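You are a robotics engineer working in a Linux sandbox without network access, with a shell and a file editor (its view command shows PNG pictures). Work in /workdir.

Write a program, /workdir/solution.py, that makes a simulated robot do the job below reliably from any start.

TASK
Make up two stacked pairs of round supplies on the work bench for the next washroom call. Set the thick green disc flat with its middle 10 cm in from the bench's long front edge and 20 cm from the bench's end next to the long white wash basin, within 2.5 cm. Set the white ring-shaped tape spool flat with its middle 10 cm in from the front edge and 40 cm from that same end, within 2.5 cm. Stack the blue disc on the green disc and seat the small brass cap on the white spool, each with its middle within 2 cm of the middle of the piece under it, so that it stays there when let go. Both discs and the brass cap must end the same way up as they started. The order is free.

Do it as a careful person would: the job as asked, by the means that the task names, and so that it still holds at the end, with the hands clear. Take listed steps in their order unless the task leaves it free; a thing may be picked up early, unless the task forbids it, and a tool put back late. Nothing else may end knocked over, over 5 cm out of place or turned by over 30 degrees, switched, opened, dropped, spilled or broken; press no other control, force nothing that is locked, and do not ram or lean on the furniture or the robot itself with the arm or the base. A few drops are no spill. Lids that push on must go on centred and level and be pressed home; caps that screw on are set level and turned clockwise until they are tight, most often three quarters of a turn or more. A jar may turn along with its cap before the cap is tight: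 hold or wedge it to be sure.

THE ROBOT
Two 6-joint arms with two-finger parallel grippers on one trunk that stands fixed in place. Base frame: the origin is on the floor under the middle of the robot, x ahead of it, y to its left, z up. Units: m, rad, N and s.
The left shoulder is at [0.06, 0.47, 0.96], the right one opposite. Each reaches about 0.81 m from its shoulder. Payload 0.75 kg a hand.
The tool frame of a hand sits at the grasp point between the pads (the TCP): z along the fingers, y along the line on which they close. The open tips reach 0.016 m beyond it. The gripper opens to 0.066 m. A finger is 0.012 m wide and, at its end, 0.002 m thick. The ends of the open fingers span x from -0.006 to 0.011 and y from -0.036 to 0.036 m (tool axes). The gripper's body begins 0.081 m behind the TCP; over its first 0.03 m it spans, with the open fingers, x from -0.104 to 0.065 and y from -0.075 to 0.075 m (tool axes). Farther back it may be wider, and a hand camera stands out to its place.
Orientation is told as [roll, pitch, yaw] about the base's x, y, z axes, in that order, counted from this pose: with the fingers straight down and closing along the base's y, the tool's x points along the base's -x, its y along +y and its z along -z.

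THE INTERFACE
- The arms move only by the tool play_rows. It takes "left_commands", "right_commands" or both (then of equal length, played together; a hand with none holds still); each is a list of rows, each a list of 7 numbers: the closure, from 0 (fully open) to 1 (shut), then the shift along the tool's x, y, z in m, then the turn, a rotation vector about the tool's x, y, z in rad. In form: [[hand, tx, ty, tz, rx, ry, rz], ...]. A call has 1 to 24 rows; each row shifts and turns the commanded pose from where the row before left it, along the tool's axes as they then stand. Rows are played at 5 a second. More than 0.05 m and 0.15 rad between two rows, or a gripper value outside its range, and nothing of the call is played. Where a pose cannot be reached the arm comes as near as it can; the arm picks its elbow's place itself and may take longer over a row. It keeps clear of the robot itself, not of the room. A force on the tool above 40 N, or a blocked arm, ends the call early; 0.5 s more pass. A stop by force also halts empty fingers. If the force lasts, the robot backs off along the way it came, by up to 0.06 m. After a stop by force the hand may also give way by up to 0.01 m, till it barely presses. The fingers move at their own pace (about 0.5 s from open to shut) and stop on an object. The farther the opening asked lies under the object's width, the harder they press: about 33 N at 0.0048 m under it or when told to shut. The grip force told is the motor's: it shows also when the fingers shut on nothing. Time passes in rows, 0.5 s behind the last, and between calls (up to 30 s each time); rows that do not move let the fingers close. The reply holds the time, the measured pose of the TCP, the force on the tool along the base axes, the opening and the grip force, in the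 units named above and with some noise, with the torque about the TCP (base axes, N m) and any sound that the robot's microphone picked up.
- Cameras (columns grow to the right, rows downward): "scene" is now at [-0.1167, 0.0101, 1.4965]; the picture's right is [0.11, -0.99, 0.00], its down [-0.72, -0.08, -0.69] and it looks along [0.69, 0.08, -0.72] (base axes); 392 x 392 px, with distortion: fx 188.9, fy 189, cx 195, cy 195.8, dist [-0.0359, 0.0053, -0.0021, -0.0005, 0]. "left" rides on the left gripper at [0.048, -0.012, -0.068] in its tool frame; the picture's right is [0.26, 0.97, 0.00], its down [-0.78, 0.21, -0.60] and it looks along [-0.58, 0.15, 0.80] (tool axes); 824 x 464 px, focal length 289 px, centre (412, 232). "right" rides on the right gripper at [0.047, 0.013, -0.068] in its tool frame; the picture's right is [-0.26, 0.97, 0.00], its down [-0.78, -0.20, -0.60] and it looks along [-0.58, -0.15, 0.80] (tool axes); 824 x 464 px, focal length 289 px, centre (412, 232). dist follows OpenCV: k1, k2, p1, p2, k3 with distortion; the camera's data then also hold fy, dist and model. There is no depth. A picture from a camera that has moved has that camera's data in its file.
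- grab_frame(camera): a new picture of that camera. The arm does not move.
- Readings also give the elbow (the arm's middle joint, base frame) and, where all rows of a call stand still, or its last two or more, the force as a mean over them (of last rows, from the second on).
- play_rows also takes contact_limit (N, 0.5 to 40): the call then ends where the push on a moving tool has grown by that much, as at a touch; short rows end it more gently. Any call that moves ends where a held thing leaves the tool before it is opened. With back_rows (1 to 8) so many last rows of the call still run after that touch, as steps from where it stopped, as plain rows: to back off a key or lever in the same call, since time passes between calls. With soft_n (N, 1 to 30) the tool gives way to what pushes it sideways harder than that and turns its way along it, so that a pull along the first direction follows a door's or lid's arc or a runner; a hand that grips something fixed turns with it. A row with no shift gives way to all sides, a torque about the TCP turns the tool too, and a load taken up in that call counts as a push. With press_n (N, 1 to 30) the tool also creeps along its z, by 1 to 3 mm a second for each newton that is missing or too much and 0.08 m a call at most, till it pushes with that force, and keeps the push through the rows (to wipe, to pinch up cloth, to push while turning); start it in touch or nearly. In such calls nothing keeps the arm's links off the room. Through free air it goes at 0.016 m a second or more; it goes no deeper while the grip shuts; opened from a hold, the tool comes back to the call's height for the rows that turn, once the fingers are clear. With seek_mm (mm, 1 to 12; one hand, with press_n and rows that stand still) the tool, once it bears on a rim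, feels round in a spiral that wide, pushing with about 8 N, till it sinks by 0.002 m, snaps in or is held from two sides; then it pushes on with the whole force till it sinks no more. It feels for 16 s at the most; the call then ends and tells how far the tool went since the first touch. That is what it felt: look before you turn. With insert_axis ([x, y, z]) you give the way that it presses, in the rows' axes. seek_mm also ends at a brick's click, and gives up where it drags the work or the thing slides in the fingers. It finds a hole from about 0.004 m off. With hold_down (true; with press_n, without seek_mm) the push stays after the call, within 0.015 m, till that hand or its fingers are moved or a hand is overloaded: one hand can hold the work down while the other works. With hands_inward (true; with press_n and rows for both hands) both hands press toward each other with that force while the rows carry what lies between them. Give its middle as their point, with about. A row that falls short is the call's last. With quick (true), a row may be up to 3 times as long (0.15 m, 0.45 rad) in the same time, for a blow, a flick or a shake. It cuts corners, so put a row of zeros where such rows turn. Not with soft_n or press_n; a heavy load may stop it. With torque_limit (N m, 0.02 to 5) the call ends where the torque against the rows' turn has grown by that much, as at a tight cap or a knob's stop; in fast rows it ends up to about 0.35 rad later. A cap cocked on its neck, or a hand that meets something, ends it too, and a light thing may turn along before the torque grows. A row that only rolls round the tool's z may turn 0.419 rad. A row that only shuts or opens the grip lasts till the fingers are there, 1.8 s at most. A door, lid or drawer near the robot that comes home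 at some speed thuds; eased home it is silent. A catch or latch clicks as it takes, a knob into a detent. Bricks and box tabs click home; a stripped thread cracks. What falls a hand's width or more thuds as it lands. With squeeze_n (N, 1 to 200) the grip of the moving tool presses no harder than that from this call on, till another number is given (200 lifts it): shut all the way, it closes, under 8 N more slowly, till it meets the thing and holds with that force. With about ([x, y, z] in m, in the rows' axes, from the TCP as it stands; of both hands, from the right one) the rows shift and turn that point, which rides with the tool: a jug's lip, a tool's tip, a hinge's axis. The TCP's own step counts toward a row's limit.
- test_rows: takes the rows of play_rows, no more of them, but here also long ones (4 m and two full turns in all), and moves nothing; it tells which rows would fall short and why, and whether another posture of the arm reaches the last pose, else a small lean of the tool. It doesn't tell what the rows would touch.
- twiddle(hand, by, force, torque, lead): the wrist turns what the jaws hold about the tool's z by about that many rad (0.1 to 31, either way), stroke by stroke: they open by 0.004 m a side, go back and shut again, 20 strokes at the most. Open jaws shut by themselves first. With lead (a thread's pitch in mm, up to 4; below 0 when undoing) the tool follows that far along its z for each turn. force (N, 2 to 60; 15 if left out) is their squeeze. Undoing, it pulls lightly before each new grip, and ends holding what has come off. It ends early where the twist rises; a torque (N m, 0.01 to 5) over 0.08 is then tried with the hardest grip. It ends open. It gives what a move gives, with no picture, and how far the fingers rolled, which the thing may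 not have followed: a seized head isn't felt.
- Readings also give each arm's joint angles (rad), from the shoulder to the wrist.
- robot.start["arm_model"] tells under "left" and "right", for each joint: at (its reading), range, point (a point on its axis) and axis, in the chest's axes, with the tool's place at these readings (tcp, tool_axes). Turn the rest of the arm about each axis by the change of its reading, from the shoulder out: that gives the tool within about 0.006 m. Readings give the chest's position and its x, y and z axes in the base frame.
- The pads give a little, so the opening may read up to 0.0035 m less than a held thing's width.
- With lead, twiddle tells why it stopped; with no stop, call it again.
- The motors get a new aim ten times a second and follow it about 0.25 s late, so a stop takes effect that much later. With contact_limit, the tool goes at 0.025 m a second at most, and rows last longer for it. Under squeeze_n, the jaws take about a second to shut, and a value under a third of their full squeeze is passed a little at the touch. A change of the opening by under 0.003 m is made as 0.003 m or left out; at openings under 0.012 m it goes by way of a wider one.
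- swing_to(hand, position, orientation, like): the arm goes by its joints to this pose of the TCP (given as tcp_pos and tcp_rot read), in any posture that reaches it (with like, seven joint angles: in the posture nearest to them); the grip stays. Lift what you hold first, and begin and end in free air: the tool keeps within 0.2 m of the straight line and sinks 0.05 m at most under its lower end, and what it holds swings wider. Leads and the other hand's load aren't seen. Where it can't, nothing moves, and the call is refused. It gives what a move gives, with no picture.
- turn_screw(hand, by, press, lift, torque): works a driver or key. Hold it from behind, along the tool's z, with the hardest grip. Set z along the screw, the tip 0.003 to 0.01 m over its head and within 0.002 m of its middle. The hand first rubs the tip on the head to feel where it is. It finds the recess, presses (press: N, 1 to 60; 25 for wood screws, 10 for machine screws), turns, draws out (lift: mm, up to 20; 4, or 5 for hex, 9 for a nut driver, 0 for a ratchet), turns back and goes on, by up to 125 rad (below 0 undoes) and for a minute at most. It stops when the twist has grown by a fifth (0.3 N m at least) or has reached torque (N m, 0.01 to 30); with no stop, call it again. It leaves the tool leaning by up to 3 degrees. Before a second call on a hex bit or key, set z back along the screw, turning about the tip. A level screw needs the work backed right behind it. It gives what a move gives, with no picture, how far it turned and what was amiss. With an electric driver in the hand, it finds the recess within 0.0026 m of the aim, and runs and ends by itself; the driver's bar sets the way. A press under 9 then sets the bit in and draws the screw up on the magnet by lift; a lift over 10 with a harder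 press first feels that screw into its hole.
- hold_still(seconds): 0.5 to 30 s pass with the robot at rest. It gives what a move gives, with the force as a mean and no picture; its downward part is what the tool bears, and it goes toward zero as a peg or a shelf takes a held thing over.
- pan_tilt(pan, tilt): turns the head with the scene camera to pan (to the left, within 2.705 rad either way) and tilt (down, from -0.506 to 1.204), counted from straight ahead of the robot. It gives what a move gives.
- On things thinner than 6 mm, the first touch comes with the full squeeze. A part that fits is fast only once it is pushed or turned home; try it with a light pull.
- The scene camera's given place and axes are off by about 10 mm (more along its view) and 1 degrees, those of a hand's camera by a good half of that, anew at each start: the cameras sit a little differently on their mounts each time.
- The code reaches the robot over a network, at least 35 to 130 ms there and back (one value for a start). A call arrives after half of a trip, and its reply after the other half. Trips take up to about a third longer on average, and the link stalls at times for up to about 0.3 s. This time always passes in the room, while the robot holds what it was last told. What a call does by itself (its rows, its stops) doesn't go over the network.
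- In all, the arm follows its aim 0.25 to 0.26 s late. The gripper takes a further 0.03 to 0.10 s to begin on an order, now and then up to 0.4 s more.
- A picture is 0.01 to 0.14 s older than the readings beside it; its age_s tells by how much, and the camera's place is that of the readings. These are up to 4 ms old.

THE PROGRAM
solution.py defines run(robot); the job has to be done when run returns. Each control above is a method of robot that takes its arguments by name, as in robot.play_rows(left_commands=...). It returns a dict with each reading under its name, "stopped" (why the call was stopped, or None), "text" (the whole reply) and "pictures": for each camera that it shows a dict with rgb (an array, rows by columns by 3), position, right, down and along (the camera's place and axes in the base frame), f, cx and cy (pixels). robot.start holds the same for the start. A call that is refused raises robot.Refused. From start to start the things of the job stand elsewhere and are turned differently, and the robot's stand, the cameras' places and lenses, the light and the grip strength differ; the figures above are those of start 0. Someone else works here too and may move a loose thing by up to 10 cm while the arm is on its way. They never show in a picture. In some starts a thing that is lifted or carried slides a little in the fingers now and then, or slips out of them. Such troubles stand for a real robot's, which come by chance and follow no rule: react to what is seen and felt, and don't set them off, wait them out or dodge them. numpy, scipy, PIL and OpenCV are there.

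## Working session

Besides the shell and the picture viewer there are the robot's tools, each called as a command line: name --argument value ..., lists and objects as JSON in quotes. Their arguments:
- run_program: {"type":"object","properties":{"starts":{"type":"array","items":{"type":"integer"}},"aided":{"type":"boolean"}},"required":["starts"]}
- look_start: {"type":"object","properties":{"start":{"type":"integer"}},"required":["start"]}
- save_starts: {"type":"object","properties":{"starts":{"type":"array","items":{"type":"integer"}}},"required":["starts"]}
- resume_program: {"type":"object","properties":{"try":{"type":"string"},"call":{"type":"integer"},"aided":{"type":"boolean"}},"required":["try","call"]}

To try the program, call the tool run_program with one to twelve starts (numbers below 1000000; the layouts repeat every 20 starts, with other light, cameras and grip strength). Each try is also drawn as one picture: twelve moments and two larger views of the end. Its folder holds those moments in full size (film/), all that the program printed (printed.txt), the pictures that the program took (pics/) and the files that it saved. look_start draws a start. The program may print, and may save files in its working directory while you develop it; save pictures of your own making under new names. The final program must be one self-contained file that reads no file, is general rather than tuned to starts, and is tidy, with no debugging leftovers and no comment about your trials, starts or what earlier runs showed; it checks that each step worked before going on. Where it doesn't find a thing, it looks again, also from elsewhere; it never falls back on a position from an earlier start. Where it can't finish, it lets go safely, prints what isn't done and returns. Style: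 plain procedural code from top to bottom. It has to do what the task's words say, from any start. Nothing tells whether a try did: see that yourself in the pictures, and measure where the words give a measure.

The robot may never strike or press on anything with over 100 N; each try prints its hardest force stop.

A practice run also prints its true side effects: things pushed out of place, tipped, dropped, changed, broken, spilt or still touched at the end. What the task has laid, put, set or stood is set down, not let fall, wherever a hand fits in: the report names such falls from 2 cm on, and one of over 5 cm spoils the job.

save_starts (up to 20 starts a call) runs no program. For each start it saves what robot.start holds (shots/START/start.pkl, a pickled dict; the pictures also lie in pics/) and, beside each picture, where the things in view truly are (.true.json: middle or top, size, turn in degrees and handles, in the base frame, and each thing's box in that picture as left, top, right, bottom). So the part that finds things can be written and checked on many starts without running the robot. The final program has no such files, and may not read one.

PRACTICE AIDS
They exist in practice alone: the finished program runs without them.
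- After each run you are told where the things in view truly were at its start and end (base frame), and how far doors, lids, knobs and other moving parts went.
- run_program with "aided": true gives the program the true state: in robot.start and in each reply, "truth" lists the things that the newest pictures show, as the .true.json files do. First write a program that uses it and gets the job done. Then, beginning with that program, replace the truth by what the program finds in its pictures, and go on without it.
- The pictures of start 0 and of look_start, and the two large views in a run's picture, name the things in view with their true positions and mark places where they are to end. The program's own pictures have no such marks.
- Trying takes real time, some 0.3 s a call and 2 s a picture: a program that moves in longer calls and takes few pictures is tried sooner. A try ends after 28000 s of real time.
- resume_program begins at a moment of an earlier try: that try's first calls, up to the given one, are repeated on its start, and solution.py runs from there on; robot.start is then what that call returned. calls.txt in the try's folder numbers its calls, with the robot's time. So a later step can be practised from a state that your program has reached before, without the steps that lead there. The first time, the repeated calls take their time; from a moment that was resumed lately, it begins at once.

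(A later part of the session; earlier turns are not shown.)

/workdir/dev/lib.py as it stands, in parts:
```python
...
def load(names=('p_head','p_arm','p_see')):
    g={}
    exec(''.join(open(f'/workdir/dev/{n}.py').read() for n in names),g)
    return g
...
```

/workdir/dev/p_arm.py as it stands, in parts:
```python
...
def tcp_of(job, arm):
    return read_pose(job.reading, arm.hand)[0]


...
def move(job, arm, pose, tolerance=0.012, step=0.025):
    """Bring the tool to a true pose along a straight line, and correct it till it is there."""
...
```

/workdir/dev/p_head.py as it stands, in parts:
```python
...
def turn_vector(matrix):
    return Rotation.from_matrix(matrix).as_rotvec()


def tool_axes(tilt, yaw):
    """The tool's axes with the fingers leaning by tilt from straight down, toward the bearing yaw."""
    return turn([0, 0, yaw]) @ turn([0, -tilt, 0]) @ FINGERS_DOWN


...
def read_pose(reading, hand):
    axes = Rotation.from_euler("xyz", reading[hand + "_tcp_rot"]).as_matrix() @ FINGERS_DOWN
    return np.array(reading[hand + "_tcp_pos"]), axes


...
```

```bash
cd /workdir; head -c 600 runs/015_start15/calls.txt; python3 - <<'E'
import pickle,numpy as np
from types import SimpleNamespace
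np.set_printoptions(precision=2,suppress=True,linewidth=200)
for r in('015_start15','015_start2'):
    L=pickle.load(open(f'runs/{r}/log.pkl','rb'))
    for i,l in enumerate(L):
        arm,reading=pickle.loads(l['pre'])[:2]
        if i>=20: print(r,i,arm.hand,round(reading['clock']),np.array(reading[arm.hand+'_joint angles']),arm.lag_rising*1e3,arm.lag_falling*1e3)
E
grep -v "dq " runs/015_start2/trace.txt | awk '/DROP/{n++} n>=1' | cut -c1-200 | grep -v "^ *opening 0.066" | sed -n '70,130p'
```

```text
1 1.4 s swing_to
2 2.8 s play_rows
3 4.6 s swing_to
4 6.0 s play_rows
5 8.2 s play_rows
6 8.2 s grab_frame
7 13.5 s play_rows
8 16.2 s play_rows
9 16.2 s grab_frame
10 21.4 s play_rows
11 25.1 s play_rows
12 25.2 s grab_frame
13 30.1 s play_rows
14 32.3 s play_rows
15 32.4 s grab_frame
16 35.6 s play_rows
17 38.6 s play_rows
18 40.0 s play_rows
19 40.0 s grab_frame
20 43.9 s play_rows
21 44.0 s grab_frame
22 47.0 s play_rows
23 47.1 s grab_frame
24 49.7 s play_rows
25 51.4 s play_rows
26 52.4 s play_rows
27 57.7 s play_rows
28 57.8 s grab_frame
29 60.2 s play_rows
30 60.3 s grab_frame
31 62.2 015_start15 20 left 142 [ 0.55  0.75  0.    1.08  0.17  0.84 -0.43] [-1.01  5.13  3.17 -1.61 -6.98 -0.36] [ 2.68 37.56 17.79  0.39  3.44  4.77]
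015_start15 21 left 163 [ 0.69 -0.11  0.    1.61 -0.21  1.23  0.43] [-4.64  8.77  3.7   0.08 -5.26 -9.31] [ 1.47 38.35 14.96  7.26  2.51  1.78]
015_start15 22 right 169 [ 0.66  0.04  0.    1.56 -0.13  1.21  0.52] [-0.92 -2.53 -4.3  -1.62  1.61 -0.33] [ 3.21 26.18 16.    4.68  7.85  3.08]
015_start15 23 left 177 [ 0.84  0.61  0.    1.22 -0.68  0.92  1.1 ] [-1.43  3.77  2.84 -4.57 -1.42 -3.23] [ 6.43 27.81 17.06  5.19  3.79  8.05]
015_start15 24 left 181 [ 0.65  0.7   0.    0.92 -0.05  1.12  0.  ] [-1.9   4.38  2.73 -3.5  -3.7  -3.47] [ 5.05 28.01 16.72  5.55  3.03  7.32]
015_start15 25 left 184 [ 0.46  0.62  0.    1.2   0.55  0.9  -1.05] [-1.62 14.71  2.8  -8.9  -5.02 -2.41] [ 5.88 31.45 16.75  3.75  2.59 10.5 ]
015_start15 26 left 236 [ 0.69 -0.12  0.    1.64 -0.22  1.19  0.44] [ -2.66 -13.42  -1.84  -0.19 -12.25 -13.51] [ 6.44 13.71 17.98  1.81 16.07  9.46]
015_start15 27 right 242 [ 0.66  0.06  0.    1.55 -0.12  1.21  0.51] [ 2.34  5.24 -3.29 -2.13  0.56  3.06] [ 6.26 27.9  11.53  3.9   9.1   5.06]
015_start15 28 left 250 [ 0.85  0.58  0.    1.24 -0.69  0.91  1.11] [ -4.42 -16.99   1.76  10.12  -9.38  -8.34] [-2.42  3.7  14.58 12.12 17.02  0.51]
015_start15 29 left 253 [ 0.66  0.66  0.    0.98 -0.05  1.1   0.  ] [ -3.7  -18.47   1.89   7.52  -8.58  -8.4 ] [-0.25  3.21 14.97 11.25 17.29  0.34]
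015_start15 30 left 257 [ 0.47  0.59  0.    1.24  0.58  0.89 -1.08] [-3.76 -8.11  2.2  11.39 -8.44 -9.96] [-0.42  6.66 15.07 13.39 17.34 -4.34]
015_start15 31 left 315 [ 0.71 -0.12  0.    1.66 -0.24  1.2   0.46] [ -0.83 -21.68  -7.69  -5.95 -12.02  -6.09] [18.81 13.99 11.05  2.85  6.08  7.29]
015_start15 32 right 321 [ 0.66  0.05  0.    1.56 -0.13  1.21  0.51] [ 6.71  8.71 -3.54 -4.19  1.13  9.25] [11.98 30.32  8.95  2.01 12.35 11.5 ]
015_start15 33 left 328 [ 0.75  0.46  0.    1.48 -0.76  0.84  1.23] [ -1.57 -17.98   1.63  -0.47 -11.01   0.57] [ 7.9   7.38 12.12  1.53  6.41  2.57]
015_start15 34 left 332 [ 0.53  0.5   0.    1.27 -0.05  0.97  0.  ] [ -2.96 -19.28   2.62   3.92 -12.96  -0.85] [ 3.72  6.94 15.06  5.92  5.76  1.15]
015_start15 35 left 335 [ 0.33  0.45  0.    1.48  0.64  0.82 -1.19] [ -3.31 -15.06   2.21   9.02 -12.07  -3.26] [ 2.66  8.35 14.93 11.02  6.06 -1.26]
015_start15 36 left 410 [ 0.69 -0.    0.    1.43 -0.25  1.33  0.44] [  10.79   33.78 -141.88   46.57   40.61  -83.18] [ 66.58 151.89 -58.75  84.9  113.91 -35.27]
015_start15 37 right 416 [ 0.66  0.04  0.    1.55 -0.12  1.21  0.5 ] [ 5.45 11.72 -6.39 -3.87  3.31  7.42] [11.54 33.23  4.68  2.48 15.37 10.18]
015_start15 38 left 429 [ 0.65 -0.03  0.    1.46 -0.24  1.37  0.47] [  15.68   53.78 -157.88   47.63   68.61  -91.82] [ 68.21 179.89 -74.75  95.91 133.91 -29.2 ]
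015_start15 39 right 435 [ 0.65  0.05  0.    1.56 -0.12  1.2   0.5 ] [ 3.01 14.7  -5.66 -3.98 -2.83  5.45] [15.05 35.84  4.6   6.53  9.36 13.64]
015_start2 20 right 166 [ 0.51  0.94  0.    0.59  0.52  1.12 -0.83] [-6.75  9.63 -3.92 -6.01 -0.06 -5.48] [ 1.39 26.46  8.48  2.67  5.72  5.57]
015_start2 21 right 169 [0.67 0.98 0.   0.39 0.02 1.38 0.04] [-2.95  3.73  0.08 -7.24 -6.86 -2.34] [ 2.66 24.49 20.48 -1.01  3.45  6.61]
015_start2 22 right 172 [ 0.83  0.98  0.    0.49 -0.47  1.18  0.86] [-2.33  3.73 -3.04 -5.53 -2.2  -5.94] [ 2.87 24.49 11.12  4.12  5.01  5.41]
015_start2 23 right 241 [ 0.09  0.27  0.    1.73  0.76  0.79 -1.24] [ -3.02  -1.64   0.19  -5.96 -12.44  -3.91] [ 1.94 43.93 22.86  8.82  1.47  2.88]
015_start2 24 right 244 [0.32 0.32 0.   1.55 0.01 0.88 0.04] [ -1.82   0.09  -0.09  -8.8  -11.28  -1.68] [ 2.34 44.51 22.02  0.28  1.86  3.62]
015_start2 25 right 248 [ 0.56  0.28  0.    1.71 -0.72  0.81  1.31] [-1.17  3.6  -0.09 -8.01 -6.99  0.79] [ 2.56 45.68 22.02  2.66  3.29  4.45]
015_start2 26 right 256 [0.3  0.36 0.   1.48 0.03 0.96 0.03] [-1.07  4.69 -2.17 -6.26 -4.    0.86] [ 2.85 46.04 15.78  3.25  4.28  4.68]
015_start2 27 right 259 [0.31 0.44 0.   1.49 0.01 0.87 0.04] [-3.78  4.98 -2.17 -6.19 -2.66 -0.83] [ 1.95 46.13 15.78  3.46  8.32  4.12]
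015_start2 28 right 262 [0.32 0.49 0.   1.5  0.01 0.8  0.05] [-3.78  6.62 -3.14 -6.19 -2.63 -0.83] [ 1.95 46.68 15.46  3.46  8.41  4.12]
015_start2 29 right 268 [0.36 0.48 0.   1.45 0.02 0.86 0.04] [-3.34  5.48 -3.58 -6.19  1.1  -0.35] [ 2.1  46.12 14.14  3.46  9.65  5.55]
015_start2 30 right 270 [0.36 0.5  0.   1.48 0.02 0.81 0.02] [-3.34  4.65  0.16 -6.04 -0.22 -0.64] [ 2.1  45.84 15.38  3.9   5.7   4.69]
015_start2 31 right 279 [0.36 0.37 0.   1.48 0.02 0.94 0.03] [-3.34  3.72 -0.46 -6.04  1.4  -0.64] [ 2.1  43.05 13.52  3.9   6.24  4.69]
015_start2 32 right 285 [ 0.38  0.13  0.    2.04 -0.26  0.09  0.3 ] [ -2.85   1.23  -2.9   -2.04   3.69 -12.64] [ 2.26 35.58 12.71 15.9  13.1   0.69]
015_start2 33 right 290 [ 0.35  0.29  0.    2.   -0.26 -0.03  0.32] [ -3.19   2.78  -3.39 -13.64   6.86   2.61] [ 1.24 36.1  12.3   1.37 13.76 14.44]
015_start2 34 right 294 [ 0.36  0.37  0.    1.95  0.01 -0.07  0.03] [-3.65  5.11 -8.28 -5.64  6.81 10.61] [ 1.09 37.48  4.95 -3.64 13.63 12.61]
015_start2 35 left 327 [ 0.65 -0.09  0.    1.6  -0.13  1.21  0.42] [-2.17 -2.21  0.25 -1.38 -4.77 -2.34] [ 0.79 26.5  22.73  4.05  4.19  0.58]
015_start2 36 left 345 [ 0.65 -0.1   0.    1.61 -0.13  1.21  0.41] [-1.31  0.87 -4.48 -3.4  -5.67 -1.86] [ 6.18 30.21 15.09  4.02  7.07  4.45]
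015_start2 37 right 352 [ 0.68 -0.01  0.    1.57 -0.16  1.17  0.5 ] [-71.46 -44.74 -27.18 -31.96  21.14  -8.66] [-42.85  47.92  25.78  13.38  56.44  48.85]
015_start2 38 right 356 [ 0.47  0.54  0.    1.33  0.65  0.85 -1.07] [-75.16 -68.74 -19.18 -23.13   8.23  -2.56] [-54.75  39.92  49.78   7.89  52.14  40.22]
015_start2 39 right 360 [0.67 0.64 0.   1.05 0.02 1.07 0.05] [-69.19 -80.32 -15.18 -24.32   2.65   7.38] [-52.76  36.06  61.78   4.3   50.27  43.53]
015_start2 40 left 380 [ 0.65 -0.1   0.    1.62 -0.13  1.2   0.41] [-5.27 -1.22  3.22 -5.29 -7.72 -5.13] [ 5.28 25.39 19.3   4.65  3.34  3.91]
015_start2 41 right 386 [ 0.67  0.05  0.    1.56 -0.15  1.17  0.49] [-71.73 -74.88 -28.73  -1.5   29.19  -5.54] [-64.27  16.54  32.32   8.77  60.14  17.89]
015_start2 42 right 395 [ 0.38  0.71  0.    1.03  0.59  0.96 -0.97] [-73.17 -92.4   -6.63   6.13  -2.34  -4.6 ] [-67.18  10.7   98.6    8.13  49.63   6.42]
015_start2 43 right 399 [0.56 0.83 0.   0.72 0.02 1.2  0.05] [ -70.42 -104.4    -2.63    5.42  -14.34    3.7 ] [-66.27   6.7  110.6    7.42  45.63   9.18]
015_start2 44 left 415 [ 0.66 -0.1   0.    1.61 -0.14  1.2   0.43] [-2.54  1.16  7.7  -5.72 -9.97 -2.53] [ 4.72 21.71 15.7   3.53  2.71  3.13]
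015_start2 45 right 421 [ 0.67  0.07  0.    1.51 -0.15  1.17  0.46] [-68.75 -96.35 -10.63   8.83  10.34   2.07] [-66.75 -11.95  86.6   10.83  53.89   8.76]
015_start2 46 right 426 [ 0.38  0.7   0.    1.07  0.6   0.93 -0.99] [-74.08 -99.74  -2.63  10.99  -9.    -7.84] [-69.34 -13.08 110.6   12.99  47.44  -1.9 ]
015_start2 47 right 430 [0.56 0.82 0.   0.72 0.02 1.21 0.05] [ -70.68 -111.74    1.37    8.9   -21.      2.42] [-68.21 -17.08 122.6   10.9   43.44   4.42]
  266.2 move r [ 565.8 -301.4  904.8]  err [0.2 0.2 0.6] elb 1.49 F [0.4, -0.9, -9.8] op 0.0245  
  267.6 move r [ 565.2 -279.3  904.2]  err [-1.1  1.1  0.9] elb 1.45 F [-16.8, -6.2, -0.9] op 0.0245  
        LOOK 29 r tw [-1.3 -0.3  2.1] eye 1.00  |cap [ 567 -277  882][ 3 -1  1] 0.85 d1 |blue [ 534 -208  861][ 4 -1  1] 0.76 d3 held_at [ 4.8  0.  22.4]
  269.8 move r [ 565.2 -279.3  888.7]  err [-1.   1.1 -0.9] elb 1.48 F [3.6, 1.7, 5.9] op 0.0245  
        LOOK 30 r tw [-1.3 -0.3  1.9] eye 1.00  |cap [ 567 -278  865][ 3 -2  1] 0.82 d1 |blue [ 534 -208  861][ 4 -1  1] 0.55 d3 held_at [ 4.8  0.1 22.2]
  272.1 move r [ 564.2 -278.2  878.8] TOUCH [ 2.2  0.6 -4.1] err [2.2 0.6 4.9] elb 1.49 F [1.5, 0.4, 10.3] op 0.0245  
        relax [0.1 0.1 0. ] [-6.8, -3.2, -3.3] 
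        opening 0.042 0.0426 0.0 [-0.3  0.1  0.3] 
  276.0 move r [ 562.9 -278.7  913.4]  err [ 0.7 -0.2  2.1] elb 1.46 F [-0.9, -0.6, -9.8] op 0.0426  
  277.6 move r [ 549.9 -283.7  949. ]  err [0.  0.6 1.6] elb 1.47 F [17.1, 6.9, -1.9] op 0.0426  
        LOOK 31 r tw [-1.4 -0.4  2.4] eye 1.00  |cap [ 570 -276  859][ 4  0 -1] 0.95 d4 |blue [ 532 -208  862][ 2 -1  2] 0.78 d4 |green [ 655 -338  862][2 1 2] 0.80 d5
PLAN ('cap', 'right', array([ 569.6, -275.6,  859.4]), array([605.4,  32. , 876.7]), 'spool', 'tilt 50 yaw 21 43 cost 8.1')
  282.7 move r [ 526.6 -292.   947.6]  err [-0.2  0.2  6.1] elb 2.04 F [14.2, 5.9, -2.3] op 0.0659  
        opening 0.042 0.0421 0.1 [-0.3  1.   0.1] 
        LOOK 32 r tw [-2.1 -0.7  2.5] eye 1.00  |cap [ 571 -280  860][ 5 -4  0] 0.81 d4 |spool [605  28 862][ 3 -7  2] 0.98 d10 |green [ 653 -343  863][ 0 -4  3] 0.98 d5
  288.3 move r [ 550.5 -287.7  907.1]  err [-1.4 -0.8 -3.1] elb 1.99 F [-12.2, -4.6, 4.1] op 0.0421  
  289.6 move r [ 550.5 -287.7  907.1] trim err [ 0.9  0.1 -0. ] elb 2.00 F [3.0, 3.4, 5.2] op 0.0421  
        LOOK 33 r tw [-2.  -0.1  2.3] eye 1.00  |cap [ 570 -280  861][ 4 -4  1] 0.97 d2 |blue [ 535 -210  861][ 5 -3  1] 0.69 d4 |green [ 652 -344  863][-1 -5  3] 0.79 d6
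  292.4 move r [ 562.8 -282.9  884.4]  err [3.6 0.  2.2] elb 1.95 F [-12.6, -4.9, 1.6] op 0.0421  
  293.5 move r [ 562.8 -282.9  884.4] trim err [0.9 0.8 0.7] elb 1.95 F [13.1, 4.6, -8.0] op 0.0421  
        LOOK 34 r tw [-1.8 -0.6  3. ] eye 1.00  |cap [ 570 -281  862][ 4 -5  2] 0.90 d2
        opening 0 0.019 17.7 [-0.2 -0.6  0.4] 
  297.9 move r [ 557.4 -285.   912.2]  err [ -0.2  -0.8 -10.6] elb 1.97 F [13.1, 3.8, -8.8] op 0.019  
  298.8 move r [ 557.4 -285.   912.2] trim err [ -0.6  -0.9 -10.8] elb 1.97 F [9.1, 4.0, -7.5] op 0.019  
  300.0 move r [ 557.4 -285.   912.2] trim err [ -0.9  -1.3 -11. ] elb 1.97 F [11.7, 3.6, -6.8] op 0.019  
  300.9 move r [ 557.4 -285.   912.2] trim err [ -0.9  -1.1 -10.7] elb 1.97 F [6.3, 3.1, -5.8] op 0.019  
  301.8 move r [ 557.4 -285.   912.2] trim err [-0.1  0.7 -8.9] elb 1.97 F [6.2, 2.5, -4.5] op 0.019  
  303.0 move r [ 557.4 -285.   912.2] trim err [ 0.8  5.7 -2. ] elb 1.97 F [-1.2, 1.2, -8.8] op 0.019  
  308.7 move r [600.7  27.7 913.8]  err [-22.8 -63.7 -20.3] elb 1.25 F [-17.1, -13.9, 1.3] op 0.019  
PRINT Note: the right hand stays 0.071 m off its way.
  310.4 move r [576.  -37.7 903.8] trim err [-44.2 -38.   -4.8] elb 1.62 F [11.5, 12.0, -7.4] op 0.019  
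PRINT Note: the right hand stays 0.059 m off its way.
  311.4 move r [531.8 -75.7 878.1] TOUCH [-7.2 -5.8 -8.4] err [-7.2 -5.8 12.5] elb 1.67 F [11.8, 13.9, -7.0] op 0.019  
        relax [ 12.  -18.5  45.8] [12.6, 12.2, -5.8] 
        opening 0.05 0.05 0.0 [-0.5 -1.1 -0.9] 
  320.2 move r [ 360. -380. 1120.]  err [-22.2 -16.5  60.7] elb 1.68 F [0.8, 1.8, -8.5] op 0.0659  
PRINT Note: the right hand stays 0.067 m off its way.
        opening 0.0879 0.0659 0.1 [0.1 0.  0.8] 
  324.5 move r [ 360. -380. 1120.]  err [-16.3 -13.1  28.9] elb 1.74 F [0.2, -0.9, 8.0] op 0.0659  
  326.9 move l [ 400.  240. 1100.]  err [ 3.1 -1.8  4.5] elb 1.60 F [-10.8, 9.0, -7.0] op 0.0659  
        LOOK 35 l tw [ 2.4 -1.5  0.3] eye 0.95  |cap [555 -80 862][ 3 -1  2] 0.94 d11 |blue [ 532 -206  863][2 1 3] 0.98 d12 |spool [601  37 865][-1  2  5] 0.98 d10 |green [ 656 -342  862][ 3 -3  2] 0
  330.8 move l [ 360.  380. 1120.]  err [ 1.3 -2.7  0.1] elb 1.77 F [11.7, -5.2, 6.6] op 0.0659  
  333.6 move r [ 420. -220. 1060.]  err [-3.7 -4.1 38.2] elb 1.55 F [-10.7, -8.7, -6.7] op 0.0659  
PRINT Note: the right hand stays 0.039 m off its way.
        opening 0.0879 0.0659 0.1 [0.2 0.2 0.4] 
  338.9 move r [ 360. -380. 1120.]  err [-23.1 -12.3  34. ] elb 1.75 F [9.0, 3.6, 6.8] op 0.0659  
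PRINT Note: the right hand stays 0.043 m off its way.
        opening 0.0879 0.0659 0.0 [-0.2 -0.5 -0.3] 
  343.0 move r [ 360. -380. 1120.]  err [-10.8  -7.9  11.6] elb 1.77 F [0.4, -1.3, 5.2] op 0.0659  
  345.2 move l [ 400.  240. 1100.]  err [ 1.3 -0.3  2.4] elb 1.61 F [-10.2, 9.7, -6.8] op 0.0659  
        LOOK 36 l tw [ 2.4 -1.4  0.3] eye 0.95  |cap [554 -80 862][ 2 -1  2] 0.98 d11 |blue [ 531 -206  863][1 1 3] 0.98 d12 |spool [600  38 865][-2  3  5] 1.00 d10 |green [ 654 -342  862][ 1 -3  2] 0
  349.1 move l [ 360.  380. 1120.]  err [-2.4  1.2 -1.8] elb 1.78 F [12.7, -5.4, 6.7] op 0.0659  
  351.6 move r [ 420. -220. 1060.]  err [-1.7  2.6 21.3] elb 1.57 F [-9.3, -9.4, -5.5] op 0.0659  
        LOOK 37 r tw [-1.5 -1.1  1.9] eye 1.00  |cap [555 -79 859][ 3  0 -1] 0.92 d8 |blue [ 531 -207  863][1 0 3] 0.99 d6 |green [ 651 -338  863][-2  1  3] 0.82 d9
  355.5 move r [ 543.2 -116.3  948.3]  err [ -0.5 -16.8   4.5] elb 1.35 F [-17.4, -7.2, -0.6] op 0.0659  
  356.5 move r [ 543.2 -116.3  948.3]  err [-8.5 -6.5 -3.6] elb 1.33 F [-18.1, -8.9, -1.3] op 0.0659  
        LOOK 38 r tw [-1.7 -1.4  2.5] eye 1.00  |cap [556 -78 863][4 1 3] 0.89 d4 |spool [605  34 865][ 3 -1  5] 1.00 d7
  360.2 move r [536.3 -93.9 949.5]  err [-9.2 -1.  -4.7] elb 1.05 F [-18.6, -15.3, -4.2] op 0.0659  
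        LOOK 39 r tw [-1.4 -2.   2. ] eye 1.00  |cap [ 627 -114  861][6 0 1] 0.81 d6 |spool [604  33 864][ 2 -2  4] 0.99 d6
  363.6 move r [516.1 -82.1 948.3]  err [-15.5 -11.5 -23.6] elb 1.31 F [-4.7, -6.7, 1.7] op 0.0659  
PRINT Note: the right hand stays 0.031 m off its way.
```

```bash
cd /workdir; cat > dev/explore6.py <<'E'

def play(job,arm,rows,end,_p=play,**o):
    r=_p(job,arm,rows,end,**o)
    import re
    t=job.reading['text']
    print(len(rows),np.round(job.reading[arm.hand+'_joint angles'],2).tolist(),'aimerr',(tcp_of(job,arm)-arm.aim[0])*1e3,np.degrees(turn_vector(read_pose(job.reading,arm.hand)[1]@arm.aim[1].T)),'|',t[:t.find('clock')][:400] if 'clock' in t else t[:400], {k:v for k,v in job.reading.items() if k not in job.robot.start and k not in('text','pictures','truth')})
    return r
def work(job):
    arm=job.arms['right']
    for tilt in (50,55):
        for p,yaw in (((.527,-.292,.95),21),((.557,-.285,.92),21),((.60,.028,.93),43),((.557,-.285,.92),21)):
            print('GO',tilt,p)
            try: move(job,arm,(np.array(p),tool_axes(np.radians(tilt),np.radians(yaw))),step=0.015)
            except Trouble as t: print(t)
    print(job.reading['text'])
E
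cat dev/p_head.py dev/p_arm.py dev/p_see.py dev/p_do.py dev/explore6.py dev/dbg.py > solution.py
```

```text
(no output)
```

run_program --starts '[2]' --aided true

```text
start 2: the program ran to its end; ended at 49 s after 19 calls; force stops 0; side effects: none; picture: runs/016_start2/film.png
truly, at the start (base frame, m): rim block middle [0.653, -0.339, 0.871], turned -1.0 degrees; thread tape spool middle [0.581, 0.205, 0.867], turned 88.0 degrees; cistern tablet middle [0.53, -0.207, 0.869], turned 130.0 degrees; brass stop end middle [0.552, 0.092, 0.869], turned 133.0 degrees
truly, at the end (base frame, m): rim block middle [0.653, -0.339, 0.871], turned -1.0 degrees; thread tape spool middle [0.581, 0.205, 0.867], turned 88.0 degrees; cistern tablet middle [0.538, -0.28, 0.869], turned 141.0 degrees; brass stop end middle [0.552, 0.092, 0.869], turned 133.0 degrees; hygiene swab middle [0.76, -0.242, 0.865], turned 180.0 degrees; kitchen scale tare button middle [0.816, -0.305, 0.879], slid to -0.0 (shut 0.0, open 0.002); floor cleaner trigger middle [0.803, -0.08, 1.041], turned to -0.0 degrees (shut 0.0, open 20.0); floor cleaner refill bottle middle [0.837, -0.08, 0.952], turned 0.0 degrees; kitchen scale middle [0.902, -0.25, 0.869], turned -90.0 degrees; floor cleaner sprayer head middle [0.834, -0.08, 0.982], turned 0.0 degrees; wrapped honey jar middle [0.765, -0.608, 0.835], turned -160.0 degrees
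truly, parts that move: floor cleaner trigger turns from 0 (shut) to 20 (open) degrees: -0 at the start, -0 to -0 on the way, -0 at the end; kitchen scale tare button slides from 0 (shut) to 2 (open) mm: -0 at the start, -0 to -0 on the way, -0 at the end
.665, -3.316]}
GO 55 (0.527, -0.292, 0.95)
5 [0.36, 0.13, 0.0, 2.1, -0.03, -0.05, 0.02] aimerr [ -0.3  -0.8 -18.4] [-0.9  2.3 -0.2] |  {"right joints allow a turn about the tool's z of": [3.316, -3.316]}
GO 55 (0.557, -0.285, 0.92)
5 [0.35, 0.28, 0.0, 2.0, -0.13, -0.11, 0.13] aimerr [-5.1 -0.8 -8.1] [-0.4  1.2  0.1] |  {"right joints allow a turn about the tool's z of": [2.967, -3.316]}
GO 55 (0.6, 0.028, 0.93)
28 [0.75, 0.89, 0.0, 0.88, -0.05, 0.41, 0.04] aimerr [ -3.3  -9.4 -13.5] [-0.9  0.6 -1.9] |  {"right joints allow a turn about the tool's z of": [2.967, -2.967]}
GO 55 (0.557, -0.285, 0.92)
26 [0.37, 0.26, 0.0, 2.05, -2.94, 0.13, 2.96] aimerr [-11.8  -0.8 -20. ] [-0.8  1.8 -1.4] |  {"right joints allow a turn about the tool's z of": [0.175, -6.109]}
clock: 44.1
left_tcp_pos: [0.3613, 0.3799, 1.1127]
left_tcp_rot: [0.0, -0.326, -0.26]
left_wrist_force: [3.5, -1.7, 0.3]
left_wrist_torque: [-0.01, 0.02, 0.02]
left_opening: 0.0659
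left_grasp_force: 0.0
left_joint angles: [0.298, -0.349, 0.0, 1.787, -0.014, 1.379, 0.038]
left_elbow: [0.0149, 0.4842, 1.262]
right_tcp_pos: [0.5475, -0.2873, 0.9184]
right_tcp_rot: [-0.002, -0.963, 0.338]
right_wrist_force: [14.7, 4.3, -5.8]
right_wrist_torque: [-0.14, 0.34, 0.09]
right_opening: 0.0659
right_grasp_force: 0.1
right_joint angles: [0.368, 0.26, 0.0, 2.049, -2.939, 0.133, 2.957]
right_elbow: [0.1859, -0.421, 1.2349]
right joints allow a turn about the tool's z of: [0.175, -6.109]
chest position: [0.0, 0.0, 0.9599]
chest axes: [[1.0, 0.0, 0.0], [0.0, 1.0, 0.0], [0.0, 0.0, 1.0]]
head pan, tilt: [-0.147, 0.606]
4 [0.37, 0.26, 0.0, 2.05, -2.94, 0.13, 2.96] aimerr [-12.2  -1.2 -20.2] [-0.9  1.8 -1.5] |  {'left_mean force': [3.0, -1.21, 0.62], 'right_mean force': [14.09, 5.5, -4.88], "right joints allow a turn about the tool's z of": [0.175, -6.109]}
4 [0.37, 0.26, 0.0, 2.05, -2.94, 0.13, 2.96] aimerr [-12.5  -1.4 -20.3] [-0.9  1.8 -1.5] |  {'left_mean force': [3.11, -1.41, 0.24], 'right_mean force': [12.68, 5.3, -4.99], "right joints allow a turn about the tool's z of": [0.175, -6.109]}
14 [0.37, 0.15, 0.0, 2.11, -1.99, 0.06, 2.03] aimerr [ 160.1   78.1 -204.7] [  7.4 -27.6   1.5] |  {'right hand out of reach, approached as far as the arm can': "row 3 (row 3: the arm can't take that pose from this posture; short by 0.023 m and 0.035 rad)", "right joints allow a turn about the tool's z of": [1.396, -5.236]}
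Stopped: the right hand stays 0.259 m off its way.
Not in place: brass cap, blue disc, white spool, green disc.
```

```bash
cd /workdir; cut -c1-600 runs/016_start2/printed.txt
```

```text
4 [0.3, -0.34, 0.0, 1.78, -0.01, 1.38, 0.04] aimerr [ 3.2 -1.1 -8.6] [ 0.6  1.7 -0.1] |  {'left_mean force': [11.43, -4.82, 7.93], 'right_mean force': [2.03, -1.03, 1.61], "left joints allow a turn about the tool's z of": [2.967, -2.967]}
4 [0.3, -0.34, 0.0, 1.78, -0.01, 1.38, 0.04] aimerr [ 2.5  1.1 -7.6] [-0.4  1.4 -0.1] |  {'left_mean force': [10.06, -4.25, 5.88], 'right_mean force': [11.3, 2.68, 8.01], "right joints allow a turn about the tool's z of": [2.967, -2.967]}
GO 50 (0.527, -0.292, 0.95)
19 [0.36, 0.13, 0.0, 2.04, 0.01, 0.09, -0.01] aimerr [-3.7 -2.8 -8.2] [-0.4  1.2 -0.2] |  {"right joints allow a turn about the tool's z of": [3.142, -3.142]}
GO 50 (0.557, -0.285, 0.92)
6 [0.35, 0.27, 0.0, 1.95, 0.14, 0.04, -0.15] aimerr [-6.2 -0.4 -7.9] [-0.4  1.1  0. ] |  {"right joints allow a turn about the tool's z of": [3.84, -3.316]}
GO 50 (0.6, 0.028, 0.93)
29 [0.74, 0.99, 0.0, 0.65, 0.01, 0.64, -0.02] aimerr [ -0.5  -2.4 -13.8] [-0.9  1.  -0.2] |  {"right joints allow a turn about the tool's z of": [2.967, -2.967]}
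GO 50 (0.557, -0.285, 0.92)
29 [0.35, 0.27, 0.0, 1.96, 0.06, 0.04, -0.07] aimerr [ -1.6   1.3 -19.7] [-1.   2.2 -0.2] |  {"right joints allow a turn about the tool's z of": [3.665, -3.316]}
GO 55 (0.527, -0.292, 0.95)
5 [0.36, 0.13, 0.0, 2.1, -0.03, -0.05, 0.02] aimerr [ -0.3  -0.8 -18.4] [-0.9  2.3 -0.2] |  {"right joints allow a turn about the tool's z of": [3.316, -3.316]}
GO 55 (0.557, -0.285, 0.92)
5 [0.35, 0.28, 0.0, 2.0, -0.13, -0.11, 0.13] aimerr [-5.1 -0.8 -8.1] [-0.4  1.2  0.1] |  {"right joints allow a turn about the tool's z of": [2.967, -3.316]}
GO 55 (0.6, 0.028, 0.93)
28 [0.75, 0.89, 0.0, 0.88, -0.05, 0.41, 0.04] aimerr [ -3.3  -9.4 -13.5] [-0.9  0.6 -1.9] |  {"right joints allow a turn about the tool's z of": [2.967, -2.967]}
GO 55 (0.557, -0.285, 0.92)
26 [0.37, 0.26, 0.0, 2.05, -2.94, 0.13, 2.96] aimerr [-11.8  -0.8 -20. ] [-0.8  1.8 -1.4] |  {"right joints allow a turn about the tool's z of": [0.175, -6.109]}
clock: 44.1
left_tcp_pos: [0.3613, 0.3799, 1.1127]
left_tcp_rot: [0.0, -0.326, -0.26]
left_wrist_force: [3.5, -1.7, 0.3]
left_wrist_torque: [-0.01, 0.02, 0.02]
left_opening: 0.0659
left_grasp_force: 0.0
left_joint angles: [0.298, -0.349, 0.0, 1.787, -0.014, 1.379, 0.038]
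left_elbow: [0.0149, 0.4842, 1.262]
right_tcp_pos: [0.5475, -0.2873, 0.9184]
right_tcp_rot: [-0.002, -0.963, 0.338]
right_wrist_force: [14.7, 4.3, -5.8]
right_wrist_torque: [-0.14, 0.34, 0.09]
right_opening: 0.0659
right_grasp_force: 0.1
right_joint angles: [0.368, 0.26, 0.0, 2.049, -2.939, 0.133, 2.957]
right_elbow: [0.1859, -0.421, 1.2349]
right joints allow a turn about the tool's z of: [0.175, -6.109]
chest position: [0.0, 0.0, 0.9599]
chest axes: [[1.0, 0.0, 0.0], [0.0, 1.0, 0.0], [0.0, 0.0, 1.0]]
head pan, tilt: [-0.147, 0.606]
4 [0.37, 0.26, 0.0, 2.05, -2.94, 0.13, 2.96] aimerr [-12.2  -1.2 -20.2] [-0.9  1.8 -1.5] |  {'left_mean force': [3.0, -1.21, 0.62], 'right_mean force': [14.09, 5.5, -4.88], "right joints allow a turn about the tool's z of": [0.175, -6.109]}
4 [0.37, 0.26, 0.0, 2.05, -2.94, 0.13, 2.96] aimerr [-12.5  -1.4 -20.3] [-0.9  1.8 -1.5] |  {'left_mean force': [3.11, -1.41, 0.24], 'right_mean force': [12.68, 5.3, -4.99], "right joints allow a turn about the tool's z of": [0.175, -6.109]}
14 [0.37, 0.15, 0.0, 2.11, -1.99, 0.06, 2.03] aimerr [ 160.1   78.1 -204.7] [  7.4 -27.6   1.5] |  {'right hand out of reach, approached as far as the arm can': "row 3 (row 3: the arm can't take that pose from this posture; short by 0.023 m and 0.035 rad)", "right joints allow a turn about the tool's z of": [1.396, -5.236]}
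Stopped: the right hand stays 0.259 m off its way.
Not in place: brass cap, blue disc, white spool, green disc.
```

```bash
cd /workdir; ls; ls dev; wc -l dev/p_*.py; cat dev/build.sh; cat dev/p_head.py; cat dev/p_arm.py
```

```text
dev
pics
runs
shots
solution.py
start0
an1.py
an10.py
an11.py
an12.py
an13.py
an14.py
an15.py
an16.py
an17.py
an18.py
an19.py
an2.py
an20.py
an3.py
an4.py
an5.py
an6.py
an7.py
an8.py
an9.py
bak1
build.sh
build_hook.sh
dbg.py
ed.py
evalsee.py
explore1.py
explore2.py
explore3.py
explore4.py
explore5.py
explore6.py
hook_drop.py
kin.py
lib.py
mont.py
p_arm.py
p_do.py
p_head.py
p_see.py
show.py
v0.pkl
v1.pkl
vis0.py
  193 dev/p_arm.py
  528 dev/p_do.py
   98 dev/p_head.py
  425 dev/p_see.py
 1244 total
#!/bin/bash
cd /workdir
if [ "$1" = final ]; then cat dev/p_head.py dev/p_arm.py dev/p_see.py dev/p_do.py > solution.py
else cat dev/p_head.py dev/p_arm.py dev/p_see.py dev/p_do.py dev/dbg.py > solution.py; fi
python3 -c "import solution" && wc -l solution.py; rm -rf __pycache__
"""Stack the blue disc on the green disc and the brass cap on the white spool, at their places on the bench.

A piece's place is the middle of its underside, in the base frame. Units: m, rad, N, pixels.
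"""
from itertools import product
from types import SimpleNamespace

import cv2
import numpy as np
from scipy import ndimage
from scipy.spatial.transform import Rotation

HANDS = ("left", "right")
UP = np.array([0.0, 0.0, 1.0])
FINGERS_DOWN = np.diag([-1.0, 1.0, -1.0])
JOINTS = [0, 1, 3, 4, 5, 6]
SHOULDER, ELBOW = 1, 2
FULL_OPENING = 0.066
TIP = 0.016
SQUEEZE = 20
MOST_STRETCH = 0.996

# The pieces, upper ones first. width: where it is gripped; tip_gap: of the fingertips over its underside;
# shapes: the outlines it may show, each made of convex parts, each of rings (radius, height, corners, yaw);
# cuts: values of its likeness map that set it off from the bench; bleed: how far its colour spreads, in pixels;
# leans: by how much it may be tipped after a fall.
PIECES = {
    "cap": SimpleNamespace(
        label="brass cap", radius=0.013, height=0.019, width=0.020, tip_gap=0.009, hole=0, cuts=[0.2], bleed=0.0,
        leans=[0.8, 1.6, 2.4, 3.0],
        shapes=[[[(0.0129, 0, 6, yaw), (0.0129, 0.008, 6, yaw)], [(0.0099, 0.008), (0.0099, 0.0186)]]
                for yaw in (0, 0.52)]),
    "blue": SimpleNamespace(
        label="blue disc", radius=0.022, height=0.018, width=0.043, tip_gap=0.005, hole=0, cuts=[0.2], bleed=0.45,
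        leans=[0.6],
        shapes=[[[(0.0197, 0), (0.0216, 0.0019), (0.0216, 0.0155), (0.0193, 0.018)]]]),
    "spool": SimpleNamespace(
        label="white spool", radius=0.022, height=0.0145, width=0.043, tip_gap=0.0035, hole=0.0115,
        cuts=[0.65, 0.78, 0.9, 1.02], bleed=0.2, leans=[0.6],
        shapes=[[[(0.0216, 0.0115), (0.0187, 0.0145)]],
                [[(0.0187, 0), (0.0216, 0.003), (0.0216, 0.0115), (0.0187, 0.0145)]]]),
    "green": SimpleNamespace(
        label="green disc", radius=0.026, height=0.022, width=0.051, tip_gap=0.006, hole=0, cuts=[0.13], bleed=0.45,
        leans=[0.6],
        shapes=[[[(0.0237, 0), (0.0255, 0.0018), (0.0255, 0.019), (0.0227, 0.022)]]]),
}

# The stacks: lower piece, upper piece, and how far from the basin's end of the bench they are to stand.
STACKS = (("green", "blue", 0.20), ("spool", "cap", 0.40))
FROM_FRONT = 0.10

# Where the hands look over the bench from, as hand, position and tilt; the first two always, the rest at need.
VIEWPOINTS = (("left", (0.40, 0.24, 1.10), 0.45), ("right", (0.42, -0.22, 1.06), 0.40),
              ("left", (0.44, 0.10, 1.04), 0.45), ("right", (0.44, -0.32, 1.04), 0.30),
              ("left", (0.44, 0.36, 1.04), 0.45), ("right", (0.44, -0.08, 1.04), 0.45),
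              ("left", (0.48, 0.22, 1.06), 0.60), ("right", (0.48, -0.20, 1.06), 0.60))


class Trouble(Exception):
    """A step did not work out."""


# ---------------------------------------------------------------- geometry

def turn(vector):
    return cv2.Rodrigues(np.asarray(vector, float))[0]


def turn_vector(matrix):
    return Rotation.from_matrix(matrix).as_rotvec()


def tool_axes(tilt, yaw):
    """The tool's axes with the fingers leaning by tilt from straight down, toward the bearing yaw."""
    return turn([0, 0, yaw]) @ turn([0, -tilt, 0]) @ FINGERS_DOWN


def flat_distance(a, b):
    return float(np.hypot(a[0] - b[0], a[1] - b[1]))


def heading(yaw):
    return np.array([np.cos(yaw), np.sin(yaw), 0.0])


def circle(radius, height, corners=32, yaw=0.0):
    angles = yaw + np.arange(corners) * 2 * np.pi / corners
    return np.c_[radius * np.cos(angles), radius * np.sin(angles), np.full(corners, height)]


def read_pose(reading, hand):
    axes = Rotation.from_euler("xyz", reading[hand + "_tcp_rot"]).as_matrix() @ FINGERS_DOWN
    return np.array(reading[hand + "_tcp_pos"]), axes


def camera_axes(picture):
    return Rotation.from_matrix(np.c_[picture["right"], picture["down"], picture["along"]]).as_matrix()


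# ---------------------------------------------------------------- the arms

def describe_arm(start, hand):
    """All that is kept about one arm: its chain, its hand camera and what is learnt about both."""
    model = start["arm_model"][hand]
    chest = np.array(start["chest axes"]).T
    points = np.array(model["point"])[JOINTS] @ chest.T + start["chest position"]
    spins = np.array(model["axis"])[JOINTS] @ chest.T
    tcp = chest @ model["tcp"] + start["chest position"]
    position, axes = read_pose(start, hand)
    picture = start["pictures"][hand]
    eye, mount = axes.T @ (np.array(picture["position"]) - position), axes.T @ camera_axes(picture)
    upper, fore = points[2] - points[1], points[4] - points[2]
    bend = np.arccos(upper @ fore / np.linalg.norm(upper) / np.linalg.norm(fore))
    at = np.array(model["at"])[JOINTS]
    return SimpleNamespace(
        hand=hand, points=points, spins=spins / np.linalg.norm(spins, axis=1)[:, None], at=at, tcp=tcp,
        axes=chest @ Rotation.from_matrix(np.array(model["tool_axes"]).T).as_matrix(),
        shoulder=points[1], reach=np.linalg.norm(upper) + np.linalg.norm(fore),
        hand_length=np.linalg.norm(tcp - points[4]), straight=at[ELBOW] - bend,
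        aim=(position, axes), closure=0.0, held=None, held_at=None, level=None, resting=False,
        lag_rising=np.array([-0.003, 0.010, -0.008, -0.002, 0.000, -0.002]),
        lag_falling=np.array([0.003, 0.046, 0.015, 0.002, 0.008, 0.002]),
        given_eye=eye, given_mount=mount, eye=eye, mount=mount, eye_match=0.0, twist=np.eye(3), twist_doubt=0.06)


def forward(arm, joints):
    """The tool's position, axes and Jacobian at these joint angles."""
    rotation, shift = np.eye(3), np.zeros(3)
    spins, points = [], []
    for spin, point, angle in zip(arm.spins, arm.points, joints - arm.at):
        spins.append(rotation @ spin)
        points.append(rotation @ point + shift)
        step = turn(spin * angle)
        shift = shift + rotation @ (point - step @ point)
        rotation = rotation @ step
    position = rotation @ arm.tcp + shift
    spins = np.array(spins)
    return position, rotation @ arm.axes, np.c_[np.cross(spins, position - np.array(points)), spins].T


def inverse(arm, position, axes, joints, still_shoulder=False):
    """The joint angles near the given ones for this pose; with a still shoulder the tool's pitch gives way."""
    joints = joints.copy()
    for _ in range(30):
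        now, now_axes, jacobian = forward(arm, joints)
        error = np.r_[position - now, turn_vector(axes @ now_axes.T)]
        weights = np.r_[np.ones(3), np.full(3, 0.02 if still_shoulder else 0.3)]
        jacobian = jacobian * weights[:, None]
        if still_shoulder:
            jacobian[:, SHOULDER] = 0
        step = np.linalg.solve(jacobian.T @ jacobian + 1e-6 * np.eye(6), jacobian.T @ (error * weights))
        step *= min(1.0, 0.2 / max(np.abs(step).max(), 1e-9))
        joints += step
        joints[ELBOW] = max(joints[ELBOW], arm.straight + 0.05)
        if np.abs(step).max() < 1e-4:
            break
    return joints


def wrist_of(arm, pose):
    """The wrist's place for this pose of the tool, counted from the shoulder."""
    return pose[0] - arm.hand_length * pose[1][:, 2] - arm.shoulder


def within_reach(arm, pose):
    """The pose, drawn level toward the shoulder as far as the arm needs to get there."""
    wrist = wrist_of(arm, pose)
    share = np.sqrt((MOST_STRETCH * arm.reach) ** 2 - wrist[2] ** 2) / np.hypot(*wrist[:2])
    return pose[0] - max(0.0, 1 - share) * wrist * [1, 1, 0], pose[1]


def as_read(arm, pose):
    """What the readings tell when the tool truly has this pose."""
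    return pose[0], arm.twist.T @ pose[1]


def joints_of(job, arm, pose):
    return inverse(arm, *pose, np.array(job.reading[arm.hand + "_joint angles"])[JOINTS])


def tcp_of(job, arm):
    return read_pose(job.reading, arm.hand)[0]


def opening_of(job, arm):
    return job.reading[arm.hand + "_opening"]


def rows_between(start, end, closure):
    shift, spin = end[0] - start[0], turn_vector(start[1].T @ end[1])
    count = int(max(np.linalg.norm(shift) / 0.045, np.linalg.norm(spin) / 0.14)) + 1
    return [[float(closure), *((start[1] @ turn(spin * i / count)).T @ shift / count).tolist(),
             *(spin / count).tolist()] for i in range(count)]


def play(job, arm, rows, end, **options):
    """Play rows that lead the commanded pose to end. Tells why the robot stopped early, if it did."""
    for first in range(0, len(rows), 24):
        job.reading = job.robot.play_rows(**{arm.hand + "_commands": rows[first:first + 24]}, **options)
        if job.reading["stopped"]:
            arm.aim = read_pose(job.reading, arm.hand)
            return job.reading["stopped"]
    arm.aim = end
    return None


def still_rows(arm, count):
    return [[float(arm.closure), 0, 0, 0, 0, 0, 0]] * count


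def move_once(job, arm, target, step, trim, in_free_air=True):
    """Go straight to a pose as it is read, leading each joint by its friction lag. A trim spares the shoulder."""
    position, axes = read_pose(job.reading, arm.hand)
    joints = first = joints_of(job, arm, (position, axes))
    lag = joints - joints_of(job, arm, arm.aim)
    target = within_reach(arm, target)
    if trim:
        end = forward(arm, inverse(arm, *target, joints, still_shoulder=True))[:2]
        trim = np.linalg.norm(turn_vector(end[1].T @ target[1])) < 0.025
        target = end if trim else target
    way, spin = target[0] - position, turn_vector(axes.T @ target[1])
    count = int(max(np.linalg.norm(way) / step, np.linalg.norm(spin) / (5 * step))) + 1
    path = []
    for share in np.arange(1, count + 1) / count:
        ahead = inverse(arm, *within_reach(arm, (position + share * way, axes @ turn(spin * share))), joints, trim)
        path += list(np.linspace(joints, ahead, int(abs(ahead - joints)[ELBOW] / (5 * step)) + 2)[1:])
        joints = ahead
    rows, aim, joints = [], arm.aim, first
    for index, ahead in enumerate(path):
        pull = np.clip((ahead - joints) / 0.003, -1, 1)
        lag = lag + np.abs(pull) * (np.where(pull > 0, arm.lag_rising, arm.lag_falling) - lag)
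        for wanted in ([joints, ahead] if index == 0 and len(path) > 1 else [ahead]):
            command = wanted - lag
            command[ELBOW] = max(command[ELBOW], arm.straight + 0.08)
            following = forward(arm, command)[:2]
            rows += rows_between(aim, following, arm.closure)
            aim = following
        joints = ahead
    stopped = play(job, arm, rows + still_rows(arm, 1), aim)
    if in_free_air and not stopped:
        learn_lag(job, arm, first, pull)
    return stopped


def learn_lag(job, arm, before, pull):
    joints = joints_of(job, arm, read_pose(job.reading, arm.hand))
    lag = joints - joints_of(job, arm, arm.aim)
    slid = np.abs(joints - before) > 0.004
    rising = np.where(slid, pull > 0.9, lag < arm.lag_rising)
    falling = np.where(slid, pull < -0.9, lag > arm.lag_falling)
    surprise = np.clip(rising * (lag - arm.lag_rising) + falling * (lag - arm.lag_falling), -0.02, 0.02)
    arm.lag_rising = arm.lag_rising + surprise * np.where(rising, 0.6, 0.2)
    arm.lag_falling = np.maximum(arm.lag_falling + surprise * np.where(falling, 0.6, 0.2), arm.lag_rising + 0.002)


def move(job, arm, pose, tolerance=0.012, step=0.025):
    """Bring the tool to a true pose along a straight line, and correct it till it is there."""
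    arm.resting = False
    target = within_reach(arm, as_read(arm, pose))
    error = np.linalg.norm(tcp_of(job, arm) - target[0])
    for _ in range(6):
        stopped = move_once(job, arm, target, step, trim=error < 0.012)
        check_grip(job, arm)
        error = np.linalg.norm(tcp_of(job, arm) - target[0])
        if error < tolerance or (error > 0.03 and not stopped):
            break
    if error > tolerance + 0.008:
        raise Trouble(f"the {arm.hand} hand stays {error:.3f} m off its way")


def relax(job, arm):
    """Command the pose at which the arm stays where it is without pushing."""
    joints = joints_of(job, arm, read_pose(job.reading, arm.hand))
    end = forward(arm, joints - (arm.lag_rising + arm.lag_falling) / 2)[:2]
    play(job, arm, rows_between(arm.aim, end, arm.closure), end)


def set_opening(job, arm, opening):
    arm.closure = max(0.0, 1 - opening / FULL_OPENING)
    play(job, arm, still_rows(arm, 4), arm.aim, squeeze_n=SQUEEZE)


def grips(job, arm, name):
    return abs(opening_of(job, arm) - PIECES[name].width) < 0.008


def check_grip(job, arm):
    if arm.held and not grips(job, arm, arm.held):
        name, arm.held = arm.held, None
        job.last_seen[name] = np.r_[tcp_of(job, arm)[:2], arm.level]
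        raise Trouble(f"the {PIECES[name].label} slipped out of the {arm.hand} hand")
```

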